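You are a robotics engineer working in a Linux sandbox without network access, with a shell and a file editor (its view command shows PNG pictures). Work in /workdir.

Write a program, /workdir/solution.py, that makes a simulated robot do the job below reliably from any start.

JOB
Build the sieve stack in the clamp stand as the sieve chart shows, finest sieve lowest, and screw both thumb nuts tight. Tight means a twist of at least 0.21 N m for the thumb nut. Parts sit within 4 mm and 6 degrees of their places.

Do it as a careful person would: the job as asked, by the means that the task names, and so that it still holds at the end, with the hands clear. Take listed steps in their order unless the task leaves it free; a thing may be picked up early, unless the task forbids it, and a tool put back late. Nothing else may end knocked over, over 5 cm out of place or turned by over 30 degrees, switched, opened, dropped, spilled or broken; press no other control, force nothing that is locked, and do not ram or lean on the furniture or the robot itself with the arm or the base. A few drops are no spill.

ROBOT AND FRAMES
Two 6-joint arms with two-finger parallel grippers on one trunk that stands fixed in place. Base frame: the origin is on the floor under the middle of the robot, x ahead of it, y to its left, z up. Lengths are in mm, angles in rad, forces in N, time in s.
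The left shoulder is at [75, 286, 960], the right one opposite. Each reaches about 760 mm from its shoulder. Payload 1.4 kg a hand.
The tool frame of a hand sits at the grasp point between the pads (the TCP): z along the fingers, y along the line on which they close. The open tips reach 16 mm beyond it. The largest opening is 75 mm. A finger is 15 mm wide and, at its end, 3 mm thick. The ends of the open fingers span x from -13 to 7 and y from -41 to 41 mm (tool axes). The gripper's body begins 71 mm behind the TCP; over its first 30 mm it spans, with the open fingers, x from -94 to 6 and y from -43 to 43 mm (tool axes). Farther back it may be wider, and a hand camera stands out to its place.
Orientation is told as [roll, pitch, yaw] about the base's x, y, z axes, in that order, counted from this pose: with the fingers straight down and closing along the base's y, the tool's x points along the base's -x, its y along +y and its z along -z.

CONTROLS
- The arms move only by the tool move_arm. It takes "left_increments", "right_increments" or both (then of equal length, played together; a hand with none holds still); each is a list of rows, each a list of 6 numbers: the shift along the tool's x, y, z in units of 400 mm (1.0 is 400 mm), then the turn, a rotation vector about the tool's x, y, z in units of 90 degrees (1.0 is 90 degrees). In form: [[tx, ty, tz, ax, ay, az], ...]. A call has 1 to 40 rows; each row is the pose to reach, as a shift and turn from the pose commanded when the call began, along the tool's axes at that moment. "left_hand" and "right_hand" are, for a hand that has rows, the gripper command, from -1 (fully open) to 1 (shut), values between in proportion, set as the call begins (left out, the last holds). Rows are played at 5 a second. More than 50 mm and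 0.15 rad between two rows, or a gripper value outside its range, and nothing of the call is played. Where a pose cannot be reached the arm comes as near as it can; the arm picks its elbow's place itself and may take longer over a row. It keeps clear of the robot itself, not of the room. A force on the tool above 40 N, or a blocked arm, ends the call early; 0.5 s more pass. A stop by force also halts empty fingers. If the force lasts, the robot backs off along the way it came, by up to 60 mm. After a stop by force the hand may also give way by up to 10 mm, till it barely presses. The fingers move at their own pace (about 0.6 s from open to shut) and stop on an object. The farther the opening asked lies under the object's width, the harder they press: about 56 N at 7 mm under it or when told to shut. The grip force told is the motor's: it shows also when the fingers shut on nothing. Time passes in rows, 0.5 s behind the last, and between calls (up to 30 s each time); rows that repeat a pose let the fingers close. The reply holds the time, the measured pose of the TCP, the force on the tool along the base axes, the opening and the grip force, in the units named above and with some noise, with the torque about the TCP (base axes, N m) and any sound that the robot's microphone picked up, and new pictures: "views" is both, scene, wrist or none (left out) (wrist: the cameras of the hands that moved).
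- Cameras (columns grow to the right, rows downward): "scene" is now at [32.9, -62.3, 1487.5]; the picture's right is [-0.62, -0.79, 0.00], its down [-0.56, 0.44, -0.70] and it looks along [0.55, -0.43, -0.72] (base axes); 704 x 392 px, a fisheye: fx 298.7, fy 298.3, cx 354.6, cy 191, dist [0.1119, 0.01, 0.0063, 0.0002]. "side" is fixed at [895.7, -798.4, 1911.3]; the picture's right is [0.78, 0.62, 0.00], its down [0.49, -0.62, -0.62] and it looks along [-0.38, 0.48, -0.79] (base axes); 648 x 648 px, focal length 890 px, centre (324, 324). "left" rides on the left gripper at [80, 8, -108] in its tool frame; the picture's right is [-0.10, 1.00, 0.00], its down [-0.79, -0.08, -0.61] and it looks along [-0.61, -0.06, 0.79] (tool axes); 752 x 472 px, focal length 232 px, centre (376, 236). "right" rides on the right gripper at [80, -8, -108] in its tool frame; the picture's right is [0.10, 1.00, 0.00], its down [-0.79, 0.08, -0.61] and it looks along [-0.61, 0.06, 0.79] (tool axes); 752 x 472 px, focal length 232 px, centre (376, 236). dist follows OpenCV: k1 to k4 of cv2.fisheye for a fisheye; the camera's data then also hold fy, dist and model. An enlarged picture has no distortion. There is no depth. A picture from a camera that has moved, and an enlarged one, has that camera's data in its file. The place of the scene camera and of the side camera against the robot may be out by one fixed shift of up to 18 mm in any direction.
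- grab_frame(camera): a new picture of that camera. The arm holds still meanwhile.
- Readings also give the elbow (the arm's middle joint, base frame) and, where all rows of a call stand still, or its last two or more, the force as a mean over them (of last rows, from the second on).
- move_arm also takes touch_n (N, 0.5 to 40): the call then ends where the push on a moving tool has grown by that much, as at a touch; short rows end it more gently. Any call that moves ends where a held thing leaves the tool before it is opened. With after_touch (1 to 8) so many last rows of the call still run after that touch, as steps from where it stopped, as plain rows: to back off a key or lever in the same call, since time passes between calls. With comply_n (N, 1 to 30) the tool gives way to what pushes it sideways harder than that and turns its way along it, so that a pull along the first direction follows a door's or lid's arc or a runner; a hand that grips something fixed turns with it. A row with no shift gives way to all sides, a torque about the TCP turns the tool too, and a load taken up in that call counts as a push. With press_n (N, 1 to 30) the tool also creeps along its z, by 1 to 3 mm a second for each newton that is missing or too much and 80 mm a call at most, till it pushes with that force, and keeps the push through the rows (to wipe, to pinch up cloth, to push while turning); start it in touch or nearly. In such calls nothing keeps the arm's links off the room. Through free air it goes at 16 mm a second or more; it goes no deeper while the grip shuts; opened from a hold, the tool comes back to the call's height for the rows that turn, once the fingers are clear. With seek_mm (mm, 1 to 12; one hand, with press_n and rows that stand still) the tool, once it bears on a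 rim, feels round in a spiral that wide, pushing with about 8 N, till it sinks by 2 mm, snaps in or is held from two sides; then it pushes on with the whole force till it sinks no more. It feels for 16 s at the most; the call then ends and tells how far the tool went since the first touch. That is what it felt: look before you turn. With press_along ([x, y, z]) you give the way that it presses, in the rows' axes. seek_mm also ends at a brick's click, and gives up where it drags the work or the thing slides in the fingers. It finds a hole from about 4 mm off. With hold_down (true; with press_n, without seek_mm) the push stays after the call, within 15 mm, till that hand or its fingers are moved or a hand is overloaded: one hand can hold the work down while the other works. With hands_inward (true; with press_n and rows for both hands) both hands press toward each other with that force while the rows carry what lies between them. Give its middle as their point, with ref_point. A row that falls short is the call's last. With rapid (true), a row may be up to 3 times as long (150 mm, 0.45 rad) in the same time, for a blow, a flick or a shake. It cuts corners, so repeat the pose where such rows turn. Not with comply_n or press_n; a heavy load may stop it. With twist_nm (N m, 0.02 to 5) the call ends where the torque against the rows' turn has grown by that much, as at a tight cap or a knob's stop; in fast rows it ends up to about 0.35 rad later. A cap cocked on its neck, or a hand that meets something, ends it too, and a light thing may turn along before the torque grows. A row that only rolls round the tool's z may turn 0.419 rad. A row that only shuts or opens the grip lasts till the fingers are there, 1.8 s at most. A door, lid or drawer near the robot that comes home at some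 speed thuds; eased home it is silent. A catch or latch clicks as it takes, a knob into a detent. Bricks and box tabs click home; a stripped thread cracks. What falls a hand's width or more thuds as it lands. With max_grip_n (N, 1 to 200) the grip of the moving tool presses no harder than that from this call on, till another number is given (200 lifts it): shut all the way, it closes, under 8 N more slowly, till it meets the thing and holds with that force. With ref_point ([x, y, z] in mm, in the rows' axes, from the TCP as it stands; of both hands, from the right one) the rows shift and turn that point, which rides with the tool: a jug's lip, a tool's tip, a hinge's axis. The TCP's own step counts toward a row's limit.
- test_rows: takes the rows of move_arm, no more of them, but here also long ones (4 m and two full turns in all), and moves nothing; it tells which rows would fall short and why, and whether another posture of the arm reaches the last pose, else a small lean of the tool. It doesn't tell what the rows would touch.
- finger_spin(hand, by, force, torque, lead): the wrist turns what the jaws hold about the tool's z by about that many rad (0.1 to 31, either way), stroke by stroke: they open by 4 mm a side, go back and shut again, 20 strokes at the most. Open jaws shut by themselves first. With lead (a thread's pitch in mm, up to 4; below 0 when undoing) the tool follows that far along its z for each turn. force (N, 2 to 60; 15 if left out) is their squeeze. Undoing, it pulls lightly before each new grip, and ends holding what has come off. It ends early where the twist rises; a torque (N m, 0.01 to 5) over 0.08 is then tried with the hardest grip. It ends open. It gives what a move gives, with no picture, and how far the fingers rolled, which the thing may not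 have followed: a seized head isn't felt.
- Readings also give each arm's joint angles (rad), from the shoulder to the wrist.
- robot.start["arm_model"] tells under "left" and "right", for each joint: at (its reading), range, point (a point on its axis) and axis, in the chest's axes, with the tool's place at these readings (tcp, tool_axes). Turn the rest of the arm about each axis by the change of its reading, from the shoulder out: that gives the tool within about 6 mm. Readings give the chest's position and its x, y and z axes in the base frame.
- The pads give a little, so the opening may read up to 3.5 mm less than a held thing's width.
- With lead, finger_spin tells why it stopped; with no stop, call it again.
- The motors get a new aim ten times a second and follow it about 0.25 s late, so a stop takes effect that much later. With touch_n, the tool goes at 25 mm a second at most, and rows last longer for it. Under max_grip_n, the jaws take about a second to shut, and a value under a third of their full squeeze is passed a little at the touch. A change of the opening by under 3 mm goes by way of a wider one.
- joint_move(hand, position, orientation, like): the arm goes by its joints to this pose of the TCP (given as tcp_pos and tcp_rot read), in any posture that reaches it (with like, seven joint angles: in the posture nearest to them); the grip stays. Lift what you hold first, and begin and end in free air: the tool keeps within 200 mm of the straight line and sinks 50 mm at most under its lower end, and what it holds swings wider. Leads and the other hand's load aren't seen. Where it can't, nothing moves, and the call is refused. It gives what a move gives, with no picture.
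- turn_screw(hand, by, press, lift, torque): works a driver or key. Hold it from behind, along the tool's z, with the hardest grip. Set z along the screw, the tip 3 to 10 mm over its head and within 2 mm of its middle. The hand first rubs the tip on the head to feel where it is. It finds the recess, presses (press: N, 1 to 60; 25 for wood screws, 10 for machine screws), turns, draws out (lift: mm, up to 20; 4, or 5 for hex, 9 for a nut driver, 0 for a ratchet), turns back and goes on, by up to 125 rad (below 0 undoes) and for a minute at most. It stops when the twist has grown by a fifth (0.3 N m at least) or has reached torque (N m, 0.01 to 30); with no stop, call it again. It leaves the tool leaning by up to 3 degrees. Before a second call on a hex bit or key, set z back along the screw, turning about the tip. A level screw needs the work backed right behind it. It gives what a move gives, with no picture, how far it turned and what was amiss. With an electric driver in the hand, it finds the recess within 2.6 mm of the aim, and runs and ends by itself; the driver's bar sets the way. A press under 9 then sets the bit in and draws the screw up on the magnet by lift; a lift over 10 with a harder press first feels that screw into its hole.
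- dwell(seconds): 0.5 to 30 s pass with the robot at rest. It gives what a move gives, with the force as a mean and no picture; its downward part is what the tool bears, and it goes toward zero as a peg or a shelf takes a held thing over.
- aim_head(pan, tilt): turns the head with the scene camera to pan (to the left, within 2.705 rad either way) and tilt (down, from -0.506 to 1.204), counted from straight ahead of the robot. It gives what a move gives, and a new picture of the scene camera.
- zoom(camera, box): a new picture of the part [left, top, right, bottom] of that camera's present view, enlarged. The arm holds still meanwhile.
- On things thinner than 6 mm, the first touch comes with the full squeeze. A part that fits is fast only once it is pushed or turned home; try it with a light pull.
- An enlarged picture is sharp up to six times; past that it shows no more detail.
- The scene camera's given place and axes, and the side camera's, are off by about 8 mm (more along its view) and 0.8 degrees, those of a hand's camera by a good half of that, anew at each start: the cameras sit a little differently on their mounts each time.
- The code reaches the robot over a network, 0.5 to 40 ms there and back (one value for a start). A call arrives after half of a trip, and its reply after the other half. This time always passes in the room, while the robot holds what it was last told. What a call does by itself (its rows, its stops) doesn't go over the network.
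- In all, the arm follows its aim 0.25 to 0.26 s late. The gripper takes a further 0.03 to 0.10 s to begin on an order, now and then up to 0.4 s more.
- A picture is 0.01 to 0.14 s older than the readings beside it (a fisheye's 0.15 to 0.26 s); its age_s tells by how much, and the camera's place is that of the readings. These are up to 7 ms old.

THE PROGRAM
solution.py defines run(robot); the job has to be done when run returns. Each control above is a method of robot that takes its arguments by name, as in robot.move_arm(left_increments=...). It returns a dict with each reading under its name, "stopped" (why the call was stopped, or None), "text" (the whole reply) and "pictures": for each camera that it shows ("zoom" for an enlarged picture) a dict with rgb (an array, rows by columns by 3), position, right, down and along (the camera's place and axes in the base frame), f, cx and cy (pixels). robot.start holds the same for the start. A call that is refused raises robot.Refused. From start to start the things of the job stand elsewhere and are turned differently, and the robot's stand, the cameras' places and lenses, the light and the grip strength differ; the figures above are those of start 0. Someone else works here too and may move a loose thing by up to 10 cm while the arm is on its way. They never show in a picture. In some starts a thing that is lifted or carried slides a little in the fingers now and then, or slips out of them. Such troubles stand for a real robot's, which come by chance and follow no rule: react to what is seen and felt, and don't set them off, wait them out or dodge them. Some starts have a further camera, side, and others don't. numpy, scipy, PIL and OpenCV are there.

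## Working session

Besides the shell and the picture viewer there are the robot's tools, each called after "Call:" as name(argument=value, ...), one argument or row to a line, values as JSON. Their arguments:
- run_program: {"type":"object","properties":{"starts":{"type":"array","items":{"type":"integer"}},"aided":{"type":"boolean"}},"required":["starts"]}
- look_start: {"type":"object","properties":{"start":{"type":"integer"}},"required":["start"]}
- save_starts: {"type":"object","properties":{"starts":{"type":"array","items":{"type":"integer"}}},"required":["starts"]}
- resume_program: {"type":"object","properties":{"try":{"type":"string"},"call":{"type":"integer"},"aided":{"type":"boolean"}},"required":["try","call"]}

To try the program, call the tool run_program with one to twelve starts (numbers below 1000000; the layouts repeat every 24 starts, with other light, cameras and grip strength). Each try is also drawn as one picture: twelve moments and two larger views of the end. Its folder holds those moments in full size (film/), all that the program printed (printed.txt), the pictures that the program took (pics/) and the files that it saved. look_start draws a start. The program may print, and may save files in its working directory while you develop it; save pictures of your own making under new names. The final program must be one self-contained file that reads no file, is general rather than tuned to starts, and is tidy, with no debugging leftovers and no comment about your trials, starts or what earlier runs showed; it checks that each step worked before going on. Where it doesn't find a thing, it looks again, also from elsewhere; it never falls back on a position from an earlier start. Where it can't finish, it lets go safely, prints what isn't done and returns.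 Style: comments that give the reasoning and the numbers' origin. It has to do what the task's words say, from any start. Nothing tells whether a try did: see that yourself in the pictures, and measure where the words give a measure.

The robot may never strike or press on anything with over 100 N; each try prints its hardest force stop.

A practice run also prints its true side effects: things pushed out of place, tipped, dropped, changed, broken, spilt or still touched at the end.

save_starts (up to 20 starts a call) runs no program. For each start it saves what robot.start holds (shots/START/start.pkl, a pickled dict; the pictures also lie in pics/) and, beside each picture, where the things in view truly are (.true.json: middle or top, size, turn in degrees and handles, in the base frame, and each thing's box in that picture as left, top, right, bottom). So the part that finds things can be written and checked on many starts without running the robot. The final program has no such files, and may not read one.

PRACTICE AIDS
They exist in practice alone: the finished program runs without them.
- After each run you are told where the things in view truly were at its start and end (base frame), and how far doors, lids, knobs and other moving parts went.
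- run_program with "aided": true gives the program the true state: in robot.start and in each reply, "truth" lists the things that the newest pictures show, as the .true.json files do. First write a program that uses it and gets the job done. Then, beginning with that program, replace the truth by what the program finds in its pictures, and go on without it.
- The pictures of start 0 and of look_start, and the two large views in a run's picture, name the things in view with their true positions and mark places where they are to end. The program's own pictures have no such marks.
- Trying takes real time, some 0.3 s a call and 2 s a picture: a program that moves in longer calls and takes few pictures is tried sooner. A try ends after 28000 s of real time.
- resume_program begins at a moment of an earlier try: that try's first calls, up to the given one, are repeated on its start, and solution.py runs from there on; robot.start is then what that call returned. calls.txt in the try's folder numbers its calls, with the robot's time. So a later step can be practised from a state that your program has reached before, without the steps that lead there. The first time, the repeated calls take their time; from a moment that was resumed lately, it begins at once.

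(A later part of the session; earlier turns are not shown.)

```bash
cd /workdir; cat > /tmp/a.py <<'E'
import json,glob,pickle,numpy as np
from PIL import Image
for s in range(40):
    th={}
    for f in glob.glob(f'shots/{s}/pics/*.true.json'):
        for t in json.load(open(f))['things']:
            th[(t['name'],tuple(t['centre']))]=t
    d=pickle.load(open(f'shots/{s}/start.pkl','rb'))
    print(s, list(d['pictures']), d['left_tcp_pos'], d['right_tcp_pos'], d['chest position'], d['head pan, tilt'], d['pictures']['scene']['position'], d['pictures']['left']['f'])
    if s<26:
      print('   ',' | '.join(f"{k[0].split()[-1]} {int(k[1][0])},{int(k[1][1])}"+(f" y{t['yaw']:.0f} {t['size']} {t['foot_top_z']}" if k[0] in('clamp stand','clamp bar') else '') for k,t in sorted(th.items())))
      print('   ',set((k[0],tuple(t['size'])) for k,t in th.items()))
for n in range(2):
    W=Image.new('RGB',(704*3,392*4))
    for i in range(12):
        W.paste(Image.open(f'shots/{n*12+i}/pics/000_scene.png'),(704*(i%3),392*(i//3)))
    W.save(f'/tmp/scene{n}.png')
E
python3 /tmp/a.py
```

```text
0 ['scene', 'right', 'left', 'side'] [265.1, 71.8, 1010.2] [221.7, -505.0, 1009.2] [0.0, 0.1, 960.0] [-0.668, 0.799] [  32.9  -62.3 1487.5] 232.1
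    bar 396,-223 y-85 [144.0, 24.0, 12.0] [775.0, 787.0] | stand 565,-140 y-90 [150.0, 75.0, 246.0] [775.0, 1021.0] | lid 449,-494 | pan 571,13 | sleeve 403,-387 | sleeve 494,-4 | sieve 417,94 | sieve 424,1 | sieve 457,-93 | sieve 468,-374 | sieve 527,103 | sieve 560,-290 | nut 491,-290 | nut 598,-370
    {('test sieve', (58.0, 58.0, 30.0)), ('sieve pan', (58.0, 58.0, 30.0)), ('sieve lid', (58.0, 58.0, 22.0)), ('spacer sleeve', (20.0, 20.0, 16.0)), ('clamp bar', (144.0, 24.0, 12.0)), ('thumb nut', (28.0, 28.0, 15.0)), ('clamp stand', (150.0, 75.0, 246.0))}
1 ['scene', 'right', 'left', 'side'] [257.6, 94.9, 1010.0] [294.8, -156.6, 1010.1] [0.1, -0.2, 960.0] [-0.538, 0.857] [  36.9  -49.4 1481.9] 232.1
    bar 362,-163 y-90 [144.0, 24.0, 12.0] [775.0, 787.0] | stand 515,-90 y-90 [150.0, 75.0, 246.0] [775.0, 1021.0] | chart 640,-215 | lid 384,-302 | pan 481,47 | sleeve 430,-121 | sleeve 448,-73 | sieve 367,131 | sieve 371,44 | sieve 372,-36 | sieve 473,148 | sieve 491,-449 | sieve 503,-340 | nut 362,-393 | nut 412,-173
    {('test sieve', (58.0, 58.0, 30.0)), ('sieve pan', (58.0, 58.0, 30.0)), ('sieve lid', (58.0, 58.0, 22.0)), ('sieve chart', (190.0, 114.0, 57.0)), ('spacer sleeve', (20.0, 20.0, 16.0)), ('clamp bar', (144.0, 24.0, 12.0)), ('thumb nut', (28.0, 28.0, 15.0)), ('clamp stand', (150.0, 75.0, 246.0))}
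2 ['scene', 'right', 'left', 'side'] [263.3, 453.2, 1007.3] [304.8, -139.7, 1009.9] [0.1, -0.0, 960.1] [0.01, 0.852] [5.0800e+01 1.0000e+00 1.4822e+03] 232.1
    bar 418,-194 y-97 [144.0, 24.0, 12.0] [775.0, 787.0] | stand 565,-90 y-90 [150.0, 75.0, 246.0] [775.0, 1021.0] | lid 410,-324 | pan 608,46 | sleeve 423,53 | sleeve 470,-168 | sieve 470,-69 | sieve 475,131 | sieve 516,44 | sieve 564,-280 | sieve 577,159 | sieve 594,-392 | nut 403,-397 | nut 483,-271
    {('test sieve', (58.0, 58.0, 30.0)), ('sieve pan', (58.0, 58.0, 30.0)), ('sieve lid', (58.0, 58.0, 22.0)), ('spacer sleeve', (20.0, 20.0, 16.0)), ('clamp bar', (144.0, 24.0, 12.0)), ('thumb nut', (28.0, 28.0, 15.0)), ('clamp stand', (150.0, 75.0, 246.0))}
3 ['scene', 'right', 'left', 'side'] [317.3, 234.8, 1009.7] [291.6, -406.9, 1008.4] [0.1, 0.0, 959.9] [0.473, 1.096] [  22.    34.8 1461. ] 232.1
    bar 310,-65 y93 [144.0, 24.0, 12.0] [775.0, 787.0] | stand 465,60 y-90 [150.0, 75.0, 246.0] [775.0, 1021.0] | chart 577,-26 | lid 362,-254 | pan 489,188 | sleeve 376,44 | sleeve 378,-3 | sieve 335,112 | sieve 378,295 | sieve 383,203 | sieve 467,-78 | sieve 473,277 | sieve 487,-175 | nut 357,-178 | nut 487,-274
    {('test sieve', (58.0, 58.0, 30.0)), ('sieve pan', (58.0, 58.0, 30.0)), ('sieve lid', (58.0, 58.0, 22.0)), ('sieve chart', (190.0, 114.0, 57.0)), ('spacer sleeve', (20.0, 20.0, 16.0)), ('clamp bar', (144.0, 24.0, 12.0)), ('thumb nut', (28.0, 28.0, 15.0)), ('clamp stand', (150.0, 75.0, 246.0))}
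4 ['scene', 'right', 'left', 'side'] [307.7, 128.1, 1010.0] [308.5, -127.3, 1010.4] [-0.1, -0.1, 960.1] [-0.264, 0.801] [  50.9  -26.1 1487.3] 232.1
    bar 372,-83 y-92 [144.0, 24.0, 12.0] [775.0, 787.0] | stand 515,10 y-90 [150.0, 75.0, 246.0] [775.0, 1021.0] | chart 645,-54 | lid 371,-310 | pan 509,138 | sleeve 367,-216 | sleeve 448,-177 | sieve 396,55 | sieve 406,145 | sieve 447,239 | sieve 516,-115 | sieve 543,232 | sieve 546,-213 | nut 438,-98 | nut 532,-351
    {('test sieve', (58.0, 58.0, 30.0)), ('sieve pan', (58.0, 58.0, 30.0)), ('sieve lid', (58.0, 58.0, 22.0)), ('sieve chart', (190.0, 114.0, 57.0)), ('spacer sleeve', (20.0, 20.0, 16.0)), ('clamp bar', (144.0, 24.0, 12.0)), ('thumb nut', (28.0, 28.0, 15.0)), ('clamp stand', (150.0, 75.0, 246.0))}
5 ['scene', 'right', 'left', 'side'] [326.6, 224.7, 1009.7] [270.3, -41.3, 1010.5] [-0.1, -0.0, 959.9] [-0.101, 1.201] [  19.9   -6.7 1453.7] 232.1
    bar 315,-78 y-90 [144.0, 24.0, 12.0] [775.0, 787.0] | stand 465,10 y-90 [150.0, 75.0, 246.0] [775.0, 1021.0] | chart 584,-85 | lid 321,-207 | pan 473,147 | sleeve 326,-282 | sleeve 481,254 | sieve 310,231 | sieve 323,139 | sieve 348,46 | sieve 408,237 | sieve 420,-257 | sieve 470,-136 | nut 369,-112 | nut 393,-187
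    {('test sieve', (58.0, 58.0, 30.0)), ('sieve pan', (58.0, 58.0, 30.0)), ('sieve lid', (58.0, 58.0, 22.0)), ('sieve chart', (190.0, 114.0, 57.0)), ('spacer sleeve', (20.0, 20.0, 16.0)), ('clamp bar', (144.0, 24.0, 12.0)), ('thumb nut', (28.0, 28.0, 15.0)), ('clamp stand', (150.0, 75.0, 246.0))}
6 ['scene', 'right', 'left', 'side'] [309.6, 125.6, 1010.6] [259.4, -466.7, 1030.2] [0.0, -0.1, 960.0] [-0.129, 0.784] [  54.8  -13.  1489.1] 232.1
    bar 411,-184 y-81 [144.0, 24.0, 12.0] [775.0, 787.0] | stand 565,-90 y-90 [150.0, 75.0, 246.0] [775.0, 1021.0] | lid 478,-453 | pan 587,48 | sleeve 473,-352 | sleeve 480,-114 | sieve 453,-53 | sieve 459,46 | sieve 467,129 | sieve 563,-218 | sieve 563,140 | sieve 585,-386 | nut 474,-163 | nut 577,-313
    {('test sieve', (58.0, 58.0, 30.0)), ('sieve pan', (58.0, 58.0, 30.0)), ('sieve lid', (58.0, 58.0, 22.0)), ('spacer sleeve', (20.0, 20.0, 16.0)), ('clamp bar', (144.0, 24.0, 12.0)), ('thumb nut', (28.0, 28.0, 15.0)), ('clamp stand', (150.0, 75.0, 246.0))}
7 ['scene', 'right', 'left', 'side'] [217.8, 502.2, 1007.6] [290.5, -410.4, 1009.6] [0.1, 0.1, 959.9] [-0.361, 0.993] [  34.1  -30.2 1469.4] 232.1
    bar 417,-40 y-86 [144.0, 24.0, 12.0] [775.0, 787.0] | lid 423,-158 | pan 563,193 | sleeve 489,46 | sleeve 498,-231 | sieve 411,193 | sieve 428,-287 | sieve 434,280 | sieve 565,-125 | sieve 575,289 | sieve 591,-224 | nut 487,128 | nut 493,-128
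    {('test sieve', (58.0, 58.0, 30.0)), ('sieve pan', (58.0, 58.0, 30.0)), ('sieve lid', (58.0, 58.0, 22.0)), ('spacer sleeve', (20.0, 20.0, 16.0)), ('clamp bar', (144.0, 24.0, 12.0)), ('thumb nut', (28.0, 28.0, 15.0))}
8 ['scene', 'right', 'left', 'side'] [276.5, 433.2, 1009.1] [291.2, -163.7, 1010.1] [-0.1, 0.1, 960.1] [-0.482, 0.672] [  49.9  -50.2 1500.8] 232.1
    bar 342,-223 y-87 [144.0, 24.0, 12.0] [775.0, 787.0] | stand 515,-90 y-90 [150.0, 75.0, 246.0] [775.0, 1021.0] | chart 634,-219 | lid 417,-264 | pan 560,35 | sleeve 429,-140 | sleeve 459,42 | sieve 380,138 | sieve 388,47 | sieve 398,-360 | sieve 410,-36 | sieve 508,-215 | sieve 523,121 | nut 490,-428 | nut 531,-328
    {('test sieve', (58.0, 58.0, 30.0)), ('sieve pan', (58.0, 58.0, 30.0)), ('sieve lid', (58.0, 58.0, 22.0)), ('sieve chart', (190.0, 114.0, 57.0)), ('spacer sleeve', (20.0, 20.0, 16.0)), ('clamp bar', (144.0, 24.0, 12.0)), ('thumb nut', (28.0, 28.0, 15.0)), ('clamp stand', (150.0, 75.0, 246.0))}
9 ['scene', 'right', 'left', 'side'] [253.3, 101.1, 1010.4] [243.5, -481.7, 1008.2] [0.0, 0.1, 959.9] [-0.478, 1.201] [  12.8  -30.4 1453.7] 232.1
    bar 426,-193 y-103 [144.0, 24.0, 12.0] [775.0, 787.0] | stand 565,-90 y-90 [150.0, 75.0, 246.0] [775.0, 1021.0] | lid 408,-416 | pan 573,31 | sleeve 491,-245 | sleeve 577,-310 | sieve 397,157 | sieve 430,-18 | sieve 436,77 | sieve 572,-412 | sieve 573,-215 | sieve 576,150 | nut 448,-331 | nut 515,-319
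    {('test sieve', (58.0, 58.0, 30.0)), ('sieve pan', (58.0, 58.0, 30.0)), ('sieve lid', (58.0, 58.0, 22.0)), ('spacer sleeve', (20.0, 20.0, 16.0)), ('clamp bar', (144.0, 24.0, 12.0)), ('thumb nut', (28.0, 28.0, 15.0)), ('clamp stand', (150.0, 75.0, 246.0))}
10 ['scene', 'right', 'left', 'side'] [314.7, 239.5, 1010.1] [285.8, -418.7, 1009.2] [0.0, -0.0, 959.9] [0.009, 1.061] [3.3700e+01 7.0000e-01 1.4638e+03] 232.1
    bar 415,-82 y-93 [144.0, 24.0, 12.0] [775.0, 787.0] | stand 565,10 y-90 [150.0, 75.0, 246.0] [775.0, 1021.0] | lid 457,-224 | pan 606,137 | sleeve 407,105 | sleeve 593,-200 | sieve 441,163 | sieve 447,38 | sieve 460,250 | sieve 564,-275 | sieve 565,-131 | sieve 580,219 | nut 421,-310 | nut 468,-116
    {('test sieve', (58.0, 58.0, 30.0)), ('sieve pan', (58.0, 58.0, 30.0)), ('sieve lid', (58.0, 58.0, 22.0)), ('spacer sleeve', (20.0, 20.0, 16.0)), ('clamp bar', (144.0, 24.0, 12.0)), ('thumb nut', (28.0, 28.0, 15.0)), ('clamp stand', (150.0, 75.0, 246.0))}
11 ['scene', 'right', 'left', 'side'] [241.1, 478.2, 1030.7] [274.8, -438.1, 1007.9] [0.0, -0.1, 959.9] [-0.389, 1.129] [  21.8  -27.8 1458.6] 232.1
    bar 361,-144 y-90 [144.0, 24.0, 12.0] [775.0, 787.0] | lid 385,-268 | pan 470,90 | sleeve 317,133 | sleeve 409,-342 | sieve 385,97 | sieve 421,-18 | sieve 459,196 | sieve 520,-177 | sieve 521,-321 | sieve 541,180 | nut 424,-205 | nut 450,-266
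    {('test sieve', (58.0, 58.0, 30.0)), ('sieve pan', (58.0, 58.0, 30.0)), ('sieve lid', (58.0, 58.0, 22.0)), ('spacer sleeve', (20.0, 20.0, 16.0)), ('clamp bar', (144.0, 24.0, 12.0)), ('thumb nut', (28.0, 28.0, 15.0))}
12 ['scene', 'right', 'left', 'side'] [292.9, 161.6, 1010.3] [268.6, -454.6, 1009.8] [-0.1, 0.1, 959.8] [0.192, 1.016] [  36.2   15.9 1467.5] 232.1
    bar 501,-71 y-58 [144.0, 24.0, 12.0] [775.0, 787.0] | stand 615,10 y-90 [150.0, 75.0, 246.0] [775.0, 1021.0] | lid 489,-216 | pan 612,142 | sleeve 416,-137 | sleeve 540,133 | sieve 434,155 | sieve 482,56 | sieve 523,216 | sieve 612,-139 | sieve 613,230 | sieve 620,-215 | nut 542,-318 | nut 557,-237
    {('test sieve', (58.0, 58.0, 30.0)), ('sieve pan', (58.0, 58.0, 30.0)), ('sieve lid', (58.0, 58.0, 22.0)), ('spacer sleeve', (20.0, 20.0, 16.0)), ('clamp bar', (144.0, 24.0, 12.0)), ('thumb nut', (28.0, 28.0, 15.0)), ('clamp stand', (150.0, 75.0, 246.0))}
13 ['scene', 'right', 'left', 'side'] [256.0, 95.1, 1010.3] [298.7, -154.1, 1010.8] [-0.1, 0.1, 959.9] [-0.593, 1.201] [   8.8  -37.1 1453.6] 232.1
    bar 311,-196 y-94 [144.0, 24.0, 12.0] [775.0, 787.0] | stand 465,-90 y-90 [150.0, 75.0, 246.0] [775.0, 1021.0] | chart 593,-179 | lid 409,-451 | pan 493,47 | sleeve 370,-115 | sleeve 406,-358 | sieve 328,-40 | sieve 347,140 | sieve 405,48 | sieve 446,-221 | sieve 475,136 | sieve 476,-316 | nut 317,-386 | nut 340,-332
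    {('test sieve', (58.0, 58.0, 30.0)), ('sieve pan', (58.0, 58.0, 30.0)), ('sieve lid', (58.0, 58.0, 22.0)), ('sieve chart', (190.0, 114.0, 57.0)), ('spacer sleeve', (20.0, 20.0, 16.0)), ('clamp bar', (144.0, 24.0, 12.0)), ('thumb nut', (28.0, 28.0, 15.0)), ('clamp stand', (150.0, 75.0, 246.0))}
14 ['scene', 'right', 'left', 'side'] [290.1, 411.4, 1009.2] [323.1, -227.4, 1010.1] [0.0, 0.1, 959.9] [-0.768, 1.201] [   1.7  -46.  1453.7] 232.1
    bar 359,-236 y-92 [144.0, 24.0, 12.0] [775.0, 787.0] | stand 515,-140 y-90 [150.0, 75.0, 246.0] [775.0, 1021.0] | chart 640,-265 | lid 417,-402 | pan 532,-2 | sleeve 344,-358 | sleeve 420,-204 | sieve 399,-82 | sieve 415,4 | sieve 456,92 | sieve 514,-274 | sieve 518,-492 | sieve 542,82 | nut 350,1 | nut 414,-320
    {('test sieve', (58.0, 58.0, 30.0)), ('sieve pan', (58.0, 58.0, 30.0)), ('sieve lid', (58.0, 58.0, 22.0)), ('sieve chart', (190.0, 114.0, 57.0)), ('spacer sleeve', (20.0, 20.0, 16.0)), ('clamp bar', (144.0, 24.0, 12.0)), ('thumb nut', (28.0, 28.0, 15.0)), ('clamp stand', (150.0, 75.0, 246.0))}
15 ['scene', 'right', 'left', 'side'] [309.7, 128.2, 1010.0] [267.3, -450.7, 1010.6] [0.0, -0.0, 960.1] [0.187, 1.201] [  19.    12.4 1453.7] 232.1
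    bar 441,-111 y-95 [144.0, 24.0, 12.0] [775.0, 787.0] | stand 565,10 y-90 [150.0, 75.0, 246.0] [775.0, 1021.0] | lid 466,-335 | pan 540,145 | sleeve 385,-242 | sleeve 514,-99 | sieve 419,63 | sieve 426,145 | sieve 443,224 | sieve 560,-215 | sieve 568,228 | sieve 572,-120 | nut 461,-238 | nut 541,-351
    {('test sieve', (58.0, 58.0, 30.0)), ('sieve pan', (58.0, 58.0, 30.0)), ('sieve lid', (58.0, 58.0, 22.0)), ('spacer sleeve', (20.0, 20.0, 16.0)), ('clamp bar', (144.0, 24.0, 12.0)), ('thumb nut', (28.0, 28.0, 15.0)), ('clamp stand', (150.0, 75.0, 246.0))}
16 ['scene', 'right', 'left', 'side'] [259.7, 459.2, 1008.5] [259.2, -459.7, 1008.9] [-0.1, 0.0, 960.0] [-0.361, 1.201] [  16.   -23.4 1453.6] 232.1
    bar 363,-168 y-84 [144.0, 24.0, 12.0] [775.0, 787.0] | lid 375,-412 | pan 513,50 | sleeve 331,59 | sleeve 476,-334 | sieve 403,-35 | sieve 406,45 | sieve 418,145 | sieve 445,-230 | sieve 525,143 | sieve 538,-348 | nut 336,-308 | nut 516,-242
    {('test sieve', (58.0, 58.0, 30.0)), ('sieve pan', (58.0, 58.0, 30.0)), ('sieve lid', (58.0, 58.0, 22.0)), ('spacer sleeve', (20.0, 20.0, 16.0)), ('clamp bar', (144.0, 24.0, 12.0)), ('thumb nut', (28.0, 28.0, 15.0))}
17 ['scene', 'right', 'left', 'side'] [289.1, 166.7, 1010.0] [281.6, -427.9, 1008.4] [0.1, -0.0, 960.0] [-0.119, 1.162] [  23.5   -8.2 1456.1] 232.1
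    bar 506,-154 y-93 [144.0, 24.0, 12.0] [775.0, 787.0] | stand 565,10 y-90 [150.0, 75.0, 246.0] [775.0, 1021.0] | lid 438,-217 | pan 576,152 | sleeve 513,162 | sleeve 527,-263 | sieve 415,19 | sieve 433,-94 | sieve 445,141 | sieve 461,238 | sieve 556,240 | sieve 574,-192 | nut 477,-313 | nut 537,-315
    {('test sieve', (58.0, 58.0, 30.0)), ('sieve pan', (58.0, 58.0, 30.0)), ('sieve lid', (58.0, 58.0, 22.0)), ('spacer sleeve', (20.0, 20.0, 16.0)), ('clamp bar', (144.0, 24.0, 12.0)), ('thumb nut', (28.0, 28.0, 15.0)), ('clamp stand', (150.0, 75.0, 246.0))}
18 ['scene', 'right', 'left', 'side'] [300.6, 144.7, 1010.4] [290.1, -166.0, 1010.0] [-0.1, 0.1, 959.9] [-0.176, 1.044] [  34.   -14.3 1465.3] 232.1
    bar 440,-226 y176 [144.0, 24.0, 12.0] [775.0, 787.0] | stand 565,-90 y-90 [150.0, 75.0, 246.0] [775.0, 1021.0] | lid 451,-424 | pan 562,47 | sleeve 502,-350 | sleeve 502,-113 | sieve 415,127 | sieve 431,-70 | sieve 435,47 | sieve 566,-240 | sieve 569,129 | sieve 575,-328 | nut 403,-344 | nut 497,37
    {('test sieve', (58.0, 58.0, 30.0)), ('sieve pan', (58.0, 58.0, 30.0)), ('sieve lid', (58.0, 58.0, 22.0)), ('spacer sleeve', (20.0, 20.0, 16.0)), ('clamp bar', (144.0, 24.0, 12.0)), ('thumb nut', (28.0, 28.0, 15.0)), ('clamp stand', (150.0, 75.0, 246.0))}
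19 ['scene', 'right', 'left', 'side'] [264.2, 76.5, 1009.9] [224.3, -502.2, 1009.4] [-0.1, -0.1, 960.2] [-0.182, 0.869] [  48.   -17.2 1480.7] 232.1
    bar 350,-213 y-94 [144.0, 24.0, 12.0] [775.0, 787.0] | stand 515,-140 y-90 [150.0, 75.0, 246.0] [775.0, 1021.0] | lid 372,-394 | pan 558,4 | sleeve 436,-197 | sleeve 547,-472 | sieve 361,82 | sieve 381,-93 | sieve 442,-5 | sieve 477,-354 | sieve 481,-270 | sieve 519,96 | nut 443,69 | nut 500,-453
    {('test sieve', (58.0, 58.0, 30.0)), ('sieve pan', (58.0, 58.0, 30.0)), ('sieve lid', (58.0, 58.0, 22.0)), ('spacer sleeve', (20.0, 20.0, 16.0)), ('clamp bar', (144.0, 24.0, 12.0)), ('thumb nut', (28.0, 28.0, 15.0)), ('clamp stand', (150.0, 75.0, 246.0))}
20 ['scene', 'right', 'left', 'side'] [255.4, 96.1, 1010.2] [304.9, -139.8, 1010.0] [0.1, -0.1, 960.0] [0.342, 0.984] [  35.4   29.  1470.1] 232.1
    bar 360,-136 y-89 [144.0, 24.0, 12.0] [775.0, 787.0] | stand 515,-40 y-90 [150.0, 75.0, 246.0] [775.0, 1021.0] | chart 631,-166 | lid 405,-353 | pan 558,101 | sleeve 367,97 | sleeve 407,-83 | sieve 364,168 | sieve 391,19 | sieve 448,-260 | sieve 456,116 | sieve 506,-173 | sieve 559,205 | nut 410,-191 | nut 551,-362
    {('test sieve', (58.0, 58.0, 30.0)), ('sieve pan', (58.0, 58.0, 30.0)), ('sieve lid', (58.0, 58.0, 22.0)), ('sieve chart', (190.0, 114.0, 57.0)), ('spacer sleeve', (20.0, 20.0, 16.0)), ('clamp bar', (144.0, 24.0, 12.0)), ('thumb nut', (28.0, 28.0, 15.0)), ('clamp stand', (150.0, 75.0, 246.0))}
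21 ['scene', 'right', 'left', 'side'] [298.6, 149.3, 1010.2] [264.6, -452.4, 1009.4] [0.1, -0.1, 960.2] [-0.197, 0.86] [  48.3  -18.9 1481.5] 232.1
    bar 346,-230 y-93 [144.0, 24.0, 12.0] [775.0, 787.0] | stand 515,-90 y-90 [150.0, 75.0, 246.0] [775.0, 1021.0] | lid 416,-265 | pan 554,51 | sleeve 383,-124 | sleeve 479,43 | sieve 384,157 | sieve 395,-64 | sieve 396,41 | sieve 428,-403 | sieve 479,145 | sieve 540,-405 | nut 484,-209 | nut 493,-264
    {('test sieve', (58.0, 58.0, 30.0)), ('sieve pan', (58.0, 58.0, 30.0)), ('sieve lid', (58.0, 58.0, 22.0)), ('spacer sleeve', (20.0, 20.0, 16.0)), ('clamp bar', (144.0, 24.0, 12.0)), ('thumb nut', (28.0, 28.0, 15.0)), ('clamp stand', (150.0, 75.0, 246.0))}
22 ['scene', 'right', 'left', 'side'] [273.9, 26.3, 1010.7] [221.1, -505.8, 1009.9] [-0.1, -0.0, 960.0] [-0.541, 1.197] [  11.   -34.3 1453.8] 232.1
    bar 401,-211 y-83 [144.0, 24.0, 12.0] [775.0, 787.0] | stand 565,-140 y-90 [150.0, 75.0, 246.0] [775.0, 1021.0] | lid 487,-369 | pan 502,-4 | sleeve 482,-207 | sleeve 562,-364 | sieve 407,-47 | sieve 455,-476 | sieve 456,94 | sieve 471,-142 | sieve 545,96 | sieve 575,-290 | nut 391,-381 | nut 589,-435
    {('test sieve', (58.0, 58.0, 30.0)), ('sieve pan', (58.0, 58.0, 30.0)), ('sieve lid', (58.0, 58.0, 22.0)), ('spacer sleeve', (20.0, 20.0, 16.0)), ('clamp bar', (144.0, 24.0, 12.0)), ('thumb nut', (28.0, 28.0, 15.0)), ('clamp stand', (150.0, 75.0, 246.0))}
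23 ['scene', 'right', 'left', 'side'] [330.7, 267.4, 1009.8] [269.2, -43.0, 1010.5] [-0.2, 0.0, 960.1] [-0.003, 0.93] [ 4.490e+01 -4.000e-01  1.475e+03] 232.1
    bar 371,-72 y-96 [144.0, 24.0, 12.0] [775.0, 787.0] | stand 515,10 y-90 [150.0, 75.0, 246.0] [775.0, 1021.0] | chart 639,-126 | lid 338,-239 | pan 524,150 | sleeve 436,-47 | sleeve 459,230 | sieve 386,238 | sieve 393,152 | sieve 396,68 | sieve 459,-322 | sieve 514,-122 | sieve 565,253 | nut 419,-223 | nut 473,-230
    {('test sieve', (58.0, 58.0, 30.0)), ('sieve pan', (58.0, 58.0, 30.0)), ('sieve lid', (58.0, 58.0, 22.0)), ('sieve chart', (190.0, 114.0, 57.0)), ('spacer sleeve', (20.0, 20.0, 16.0)), ('clamp bar', (144.0, 24.0, 12.0)), ('thumb nut', (28.0, 28.0, 15.0)), ('clamp stand', (150.0, 75.0, 246.0))}
24 ['scene', 'right', 'left', 'side'] [289.0, 413.0, 1007.7] [220.6, -500.9, 1030.2] [0.0, 0.2, 960.3] [-0.504, 1.201] [  12.   -32.  1453.6] 232.1
    bar 396,-223 y-85 [144.0, 24.0, 12.0] [775.0, 787.0] | lid 449,-494 | pan 571,13 | sleeve 403,-387 | sleeve 494,-4 | sieve 417,94 | sieve 424,1 | sieve 457,-93 | sieve 468,-374 | sieve 527,103 | sieve 560,-290 | nut 491,-290 | nut 598,-370
    {('test sieve', (58.0, 58.0, 30.0)), ('sieve pan', (58.0, 58.0, 30.0)), ('sieve lid', (58.0, 58.0, 22.0)), ('spacer sleeve', (20.0, 20.0, 16.0)), ('clamp bar', (144.0, 24.0, 12.0)), ('thumb nut', (28.0, 28.0, 15.0))}
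25 ['scene', 'right', 'left', 'side'] [256.9, 92.6, 1010.3] [305.6, -137.8, 1009.8] [-0.0, -0.1, 959.9] [-0.19, 1.107] [  28.   -14.2 1460.2] 232.1
    bar 362,-163 y-90 [144.0, 24.0, 12.0] [775.0, 787.0] | stand 515,-90 y-90 [150.0, 75.0, 246.0] [775.0, 1021.0] | chart 640,-215 | lid 384,-302 | pan 481,47 | sleeve 430,-121 | sleeve 448,-73 | sieve 367,131 | sieve 371,44 | sieve 372,-36 | sieve 473,148 | sieve 491,-449 | sieve 503,-340 | nut 362,-393 | nut 412,-173
    {('test sieve', (58.0, 58.0, 30.0)), ('sieve pan', (58.0, 58.0, 30.0)), ('sieve lid', (58.0, 58.0, 22.0)), ('sieve chart', (190.0, 114.0, 57.0)), ('spacer sleeve', (20.0, 20.0, 16.0)), ('clamp bar', (144.0, 24.0, 12.0)), ('thumb nut', (28.0, 28.0, 15.0)), ('clamp stand', (150.0, 75.0, 246.0))}
26 ['scene', 'right', 'left', 'side'] [263.0, 452.7, 1007.7] [254.0, -465.6, 1009.3] [-0.0, -0.0, 960.0] [0.183, 0.838] [  50.2   17.8 1483.7] 232.1
27 ['scene', 'right', 'left', 'side'] [298.3, 262.2, 1033.9] [292.3, -407.6, 1008.4] [-0.0, -0.1, 959.7] [-0.014, 0.784] [ 5.5600e+01 -1.4000e+00  1.4891e+03] 232.1
28 ['scene', 'right', 'left', 'side'] [254.3, 465.9, 1009.1] [298.2, -147.2, 1010.6] [-0.0, -0.1, 960.0] [-0.138, 1.058] [  33.1  -11.  1464. ] 232.1
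29 ['scene', 'right', 'left', 'side'] [287.1, 273.5, 1009.6] [268.0, -49.6, 1010.5] [-0.0, 0.0, 960.0] [0.508, 0.827] [  40.1   48.  1484.7] 232.1
30 ['scene', 'right', 'left', 'side'] [305.7, 133.7, 1010.3] [257.8, -464.9, 1009.0] [-0.1, -0.0, 959.9] [-0.218, 0.949] [  41.2  -19.3 1473.2] 232.1
31 ['scene', 'right', 'left', 'side'] [328.2, 221.3, 1010.1] [291.9, -411.2, 1009.2] [-0.0, 0.1, 959.8] [0.433, 1.009] [  30.5   35.3 1468.1] 232.1
32 ['scene', 'right', 'left', 'side'] [277.9, 433.8, 1009.1] [292.3, -162.0, 1010.3] [-0.0, -0.1, 960.0] [-0.464, 0.684] [  50.3  -48.2 1499.6] 232.1
33 ['scene', 'right', 'left', 'side'] [257.8, 94.0, 1010.0] [243.5, -480.9, 1008.3] [-0.1, -0.2, 960.1] [-0.169, 1.201] [  19.3  -11.1 1453.7] 232.1
34 ['scene', 'right', 'left', 'side'] [310.8, 246.5, 1032.4] [286.0, -418.9, 1009.0] [0.3, -0.0, 960.1] [-0.459, 1.201] [  13.4  -29.3 1453.6] 232.1
35 ['scene', 'right', 'left', 'side'] [294.8, 158.1, 1030.5] [273.5, -437.3, 1007.7] [0.1, -0.0, 959.7] [-0.384, 0.979] [  34.5  -32.5 1470.6] 232.1
36 ['scene', 'right', 'left', 'side'] [252.0, 468.8, 1009.2] [266.8, -451.8, 1008.3] [-0.1, 0.1, 959.9] [-0.417, 1.094] [  24.1  -31.  1461.2] 232.1
37 ['scene', 'right', 'left', 'side'] [264.1, 75.7, 1009.7] [284.3, -176.3, 1009.9] [-0.0, 0.1, 960.0] [0.086, 1.201] [  20.     5.6 1453.7] 232.1
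38 ['scene', 'right', 'left', 'side'] [290.4, 411.5, 1009.2] [319.0, -233.4, 1009.9] [-0.0, 0.1, 959.9] [0.009, 1.201] [2.0200e+01 5.0000e-01 1.4537e+03] 232.1
39 ['scene', 'right', 'left', 'side'] [293.6, 161.2, 1009.8] [268.5, -453.0, 1010.3] [0.0, -0.0, 960.2] [0.143, 0.843] [  50.5   13.8 1483.1] 232.1
```

View /tmp/scene0.png

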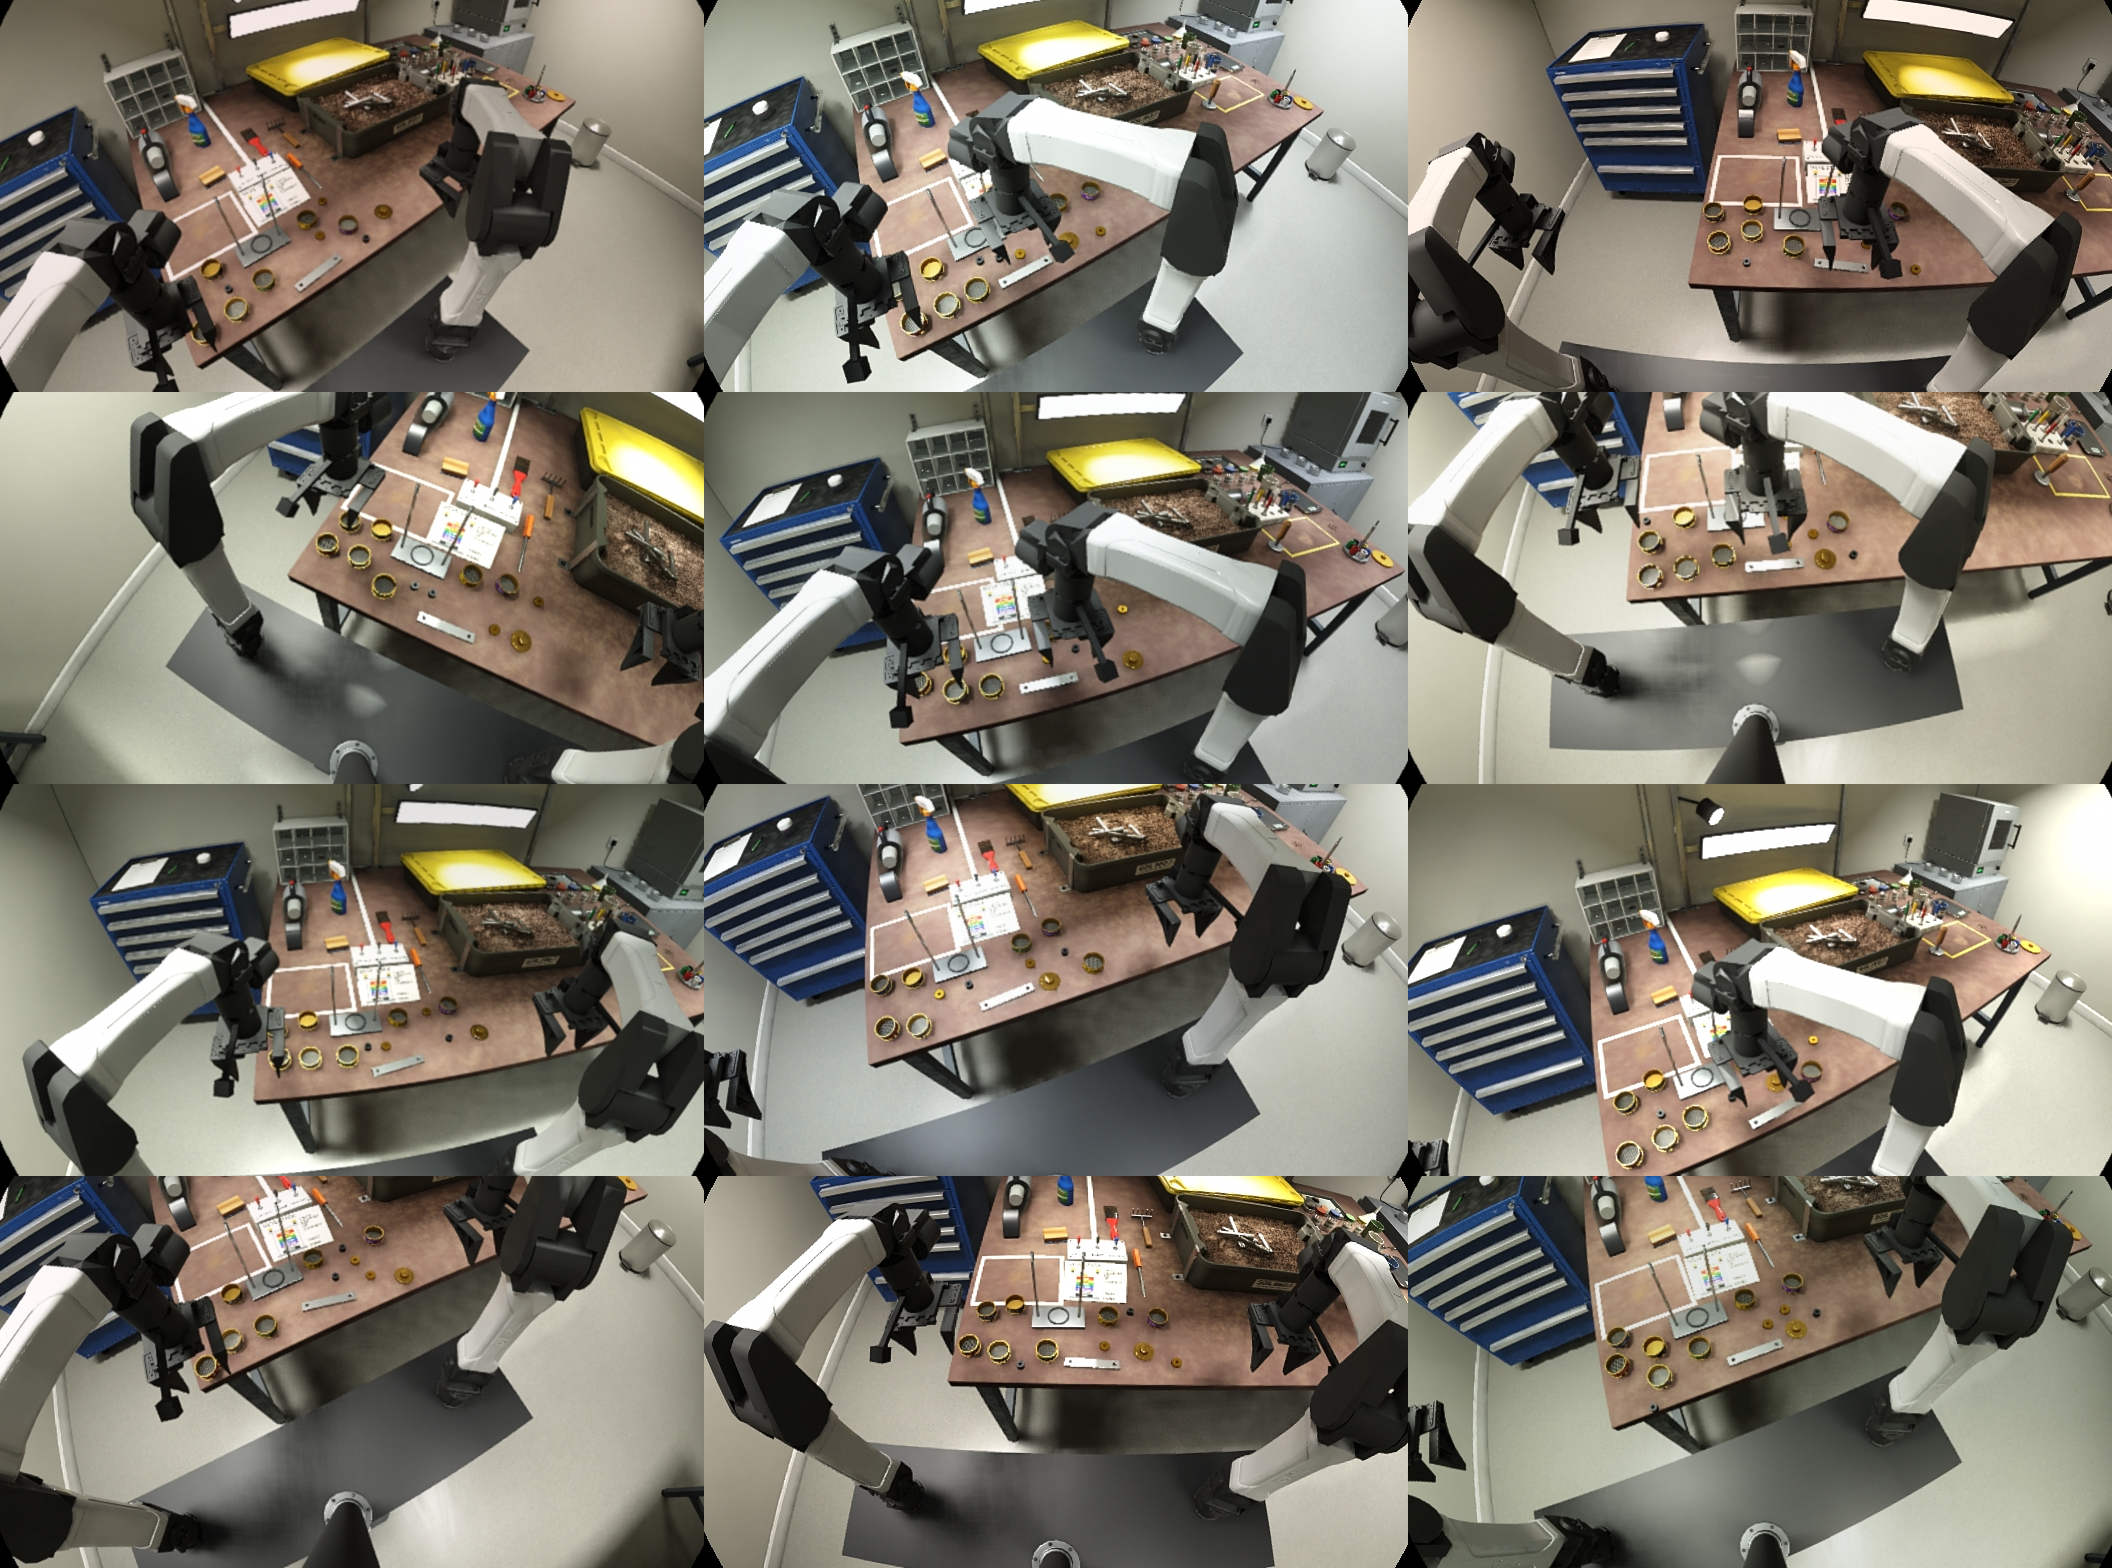

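```bash
cd /workdir; cat > solution.py <<'E'
import numpy as np, pickle
def run(robot):
    r=robot.aim_head(pan=-0.25,tilt=0.95)
    print(r['text'])
    p=r['pictures']['scene']
    def proj(p,X):
        d=np.array(X,float)-p['position']
        x,y,z=d@p['right'],d@p['down'],d@p['along']
        if p.get('model')=='fisheye':
            rr=np.hypot(x,y); th=np.arctan2(rr,z); k=p['dist']
            td=th*(1+k[0]*th**2+k[1]*th**4+k[2]*th**6+k[3]*th**8)
            return p['cx']+p['f']*td*x/rr,p['cy']+p['fy']*td*y/rr
        return p['cx']+p['f']*x/z,p['cy']+p['f']*y/z
    def z(cam,p,X,w,h):
        u,v=proj(p,X)
        r=robot.zoom(camera=cam,box=[int(u-w/2),int(v-h/2),int(u+w/2),int(v+h/2)])
        q=r['pictures']['zoom']
        print(r['text'],{a:(b if a!='rgb' else b.shape) for a,b in q.items()})
    z('scene',p,[690,-240,800],100,60)
    z('scene',p,[690,-240,800],70,70)
    z('scene',p,[565,-140,880],117,117)
    z('scene',p,[480,0,790],117,80)
    z('scene',p,[480,-330,790],117,80)
    z('scene',p,[480,-170,790],320,180)
    s=robot.start['pictures']['side']
    z('side',s,[565,-140,880],200,200)
    z('side',s,[565,-140,980],108,108)
    z('side',s,[565,-140,780],108,108)
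    z('side',s,[690,-240,800],160,160)
    z('side',s,[430,-260,780],108,108)
    z('side',s,[440,-430,780],108,108)
    z('side',s,[480,40,780],130,130)
E
```

```text
(no output)
```

Call:
run_program(
  starts=[0],
  aided=true,
)

```text
start 0: the program ran to its end; ended at 2 s after 14 calls; force stops 0; side effects: none; picture: runs/004_start0/film.png
truly, at the start (base frame, mm): sieve pan middle [571.0, 13.0, 790.0], turned -97.0 degrees; test sieve middle [424.0, 1.0, 790.0], turned -14.0 degrees; test sieve middle [468.0, -374.0, 790.0], turned -65.0 degrees; test sieve middle [527.0, 103.0, 790.0], turned -38.0 degrees; test sieve middle [457.0, -93.0, 790.0], turned -123.0 degrees; test sieve middle [560.0, -290.0, 790.0], turned -87.0 degrees; test sieve middle [417.0, 94.0, 790.0], turned -76.0 degrees; sieve lid middle [449.0, -494.0, 786.0], turned 25.0 degrees; clamp bar middle [396.0, -223.0, 781.0], turned -85.0 degrees; spacer sleeve middle [403.0, -387.0, 783.0], turned -10.0 degrees; spacer sleeve middle [494.0, -4.0, 783.0], turned -66.0 degrees; thumb nut middle [491.0, -290.0, 782.0], turned -104.0 degrees; thumb nut middle [598.0, -370.0, 782.0], turned -17.0 degrees; clamp stand middle [565.0, -140.0, 898.0], turned -90.0 degrees
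truly, at the end (base frame, mm): sieve pan middle [571.0, 13.0, 790.0], turned -97.0 degrees; test sieve middle [424.0, 1.0, 790.0], turned -14.0 degrees; test sieve middle [468.0, -374.0, 790.0], turned -65.0 degrees; test sieve middle [527.0, 103.0, 790.0], turned -38.0 degrees; test sieve middle [457.0, -93.0, 790.0], turned -123.0 degrees; test sieve middle [560.0, -290.0, 790.0], turned -87.0 degrees; test sieve middle [417.0, 94.0, 790.0], turned -76.0 degrees; sieve lid middle [449.0, -494.0, 786.0], turned 25.0 degrees; clamp bar middle [396.0, -223.0, 781.0], turned -85.0 degrees; spacer sleeve middle [403.0, -387.0, 783.0], turned -10.0 degrees; spacer sleeve middle [494.0, -4.0, 783.0], turned -66.0 degrees; thumb nut middle [491.0, -290.0, 782.0], turned -104.0 degrees; thumb nut middle [598.0, -370.0, 782.0], turned -17.0 degrees; clamp stand middle [565.0, -140.0, 898.0], turned -90.0 degrees
, -0.8135]), 'f': 1714.6, 'cx': -42.3, 'cy': 376.0, 'age_s': 0.236, 'rgb': (704, 704, 3)}
2.01 times; it has an f, cx and cy of its own {'position': array([  40.5,  -22.1, 1473.2]), 'right': array([-0.2474, -0.9689,  0.    ]), 'down': array([-0.7882,  0.2013, -0.5816]), 'along': array([ 0.5635, -0.1439, -0.8135]), 'f': 599.4, 'cx': 320.9, 'cy': 335.7, 'age_s': 0.256, 'rgb': (704, 704, 3)}
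3.24 times; it has an f, cx and cy of its own {'position': array([ 895.7, -798.4, 1911.3]), 'right': array([0.7817, 0.6236, 0.    ]), 'down': array([ 0.4907, -0.6151, -0.6172]), 'along': array([-0.3849,  0.4825, -0.7868]), 'f': 2884.2, 'cx': -22.7, 'cy': 165.2, 'age_s': 0.095, 'rgb': (648, 648, 3)}
6.00 times; it has an f, cx and cy of its own {'position': array([ 895.7, -798.4, 1911.3]), 'right': array([0.7817, 0.6236, 0.    ]), 'down': array([ 0.4907, -0.6151, -0.6172]), 'along': array([-0.3849,  0.4825, -0.7868]), 'f': 5341.1, 'cx': -360.0, 'cy': 294.0, 'age_s': 0.115, 'rgb': (648, 648, 3)}
6.00 times; it has an f, cx and cy of its own {'position': array([ 895.7, -798.4, 1911.3]), 'right': array([0.7817, 0.6236, 0.    ]), 'down': array([ 0.4907, -0.6151, -0.6172]), 'along': array([-0.3849,  0.4825, -0.7868]), 'f': 5341.1, 'cx': -282.0, 'cy': -198.0, 'age_s': 0.068, 'rgb': (648, 648, 3)}
4.05 times; it has an f, cx and cy of its own {'position': array([ 895.7, -798.4, 1911.3]), 'right': array([0.7817, 0.6236, 0.    ]), 'down': array([ 0.4907, -0.6151, -0.6172]), 'along': array([-0.3849,  0.4825, -0.7868]), 'f': 3605.2, 'cx': -226.8, 'cy': -384.8, 'age_s': 0.088, 'rgb': (648, 648, 3)}
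6.00 times; it has an f, cx and cy of its own {'position': array([ 895.7, -798.4, 1911.3]), 'right': array([0.7817, 0.6236, 0.    ]), 'down': array([ 0.4907, -0.6151, -0.6172]), 'along': array([-0.3849,  0.4825, -0.7868]), 'f': 5341.1, 'cx': 438.0, 'cy': -228.0, 'age_s': 0.108, 'rgb': (648, 648, 3)}
6.00 times; it has an f, cx and cy of its own {'position': array([ 895.7, -798.4, 1911.3]), 'right': array([0.7817, 0.6236, 0.    ]), 'down': array([ 0.4907, -0.6151, -0.6172]), 'along': array([-0.3849,  0.4825, -0.7868]), 'f': 5341.1, 'cx': 870.0, 'cy': -738.0, 'age_s': 0.071, 'rgb': (648, 648, 3)}
4.98 times; it has an f, cx and cy of its own {'position': array([ 895.7, -798.4, 1911.3]), 'right': array([0.7817, 0.6236, 0.    ]), 'down': array([ 0.4907, -0.6151, -0.6172]), 'along': array([-0.3849,  0.4825, -0.7868]), 'f': 4437.2, 'cx': -279.1, 'cy': 393.8, 'age_s': 0.091, 'rgb': (648, 648, 3)}
```

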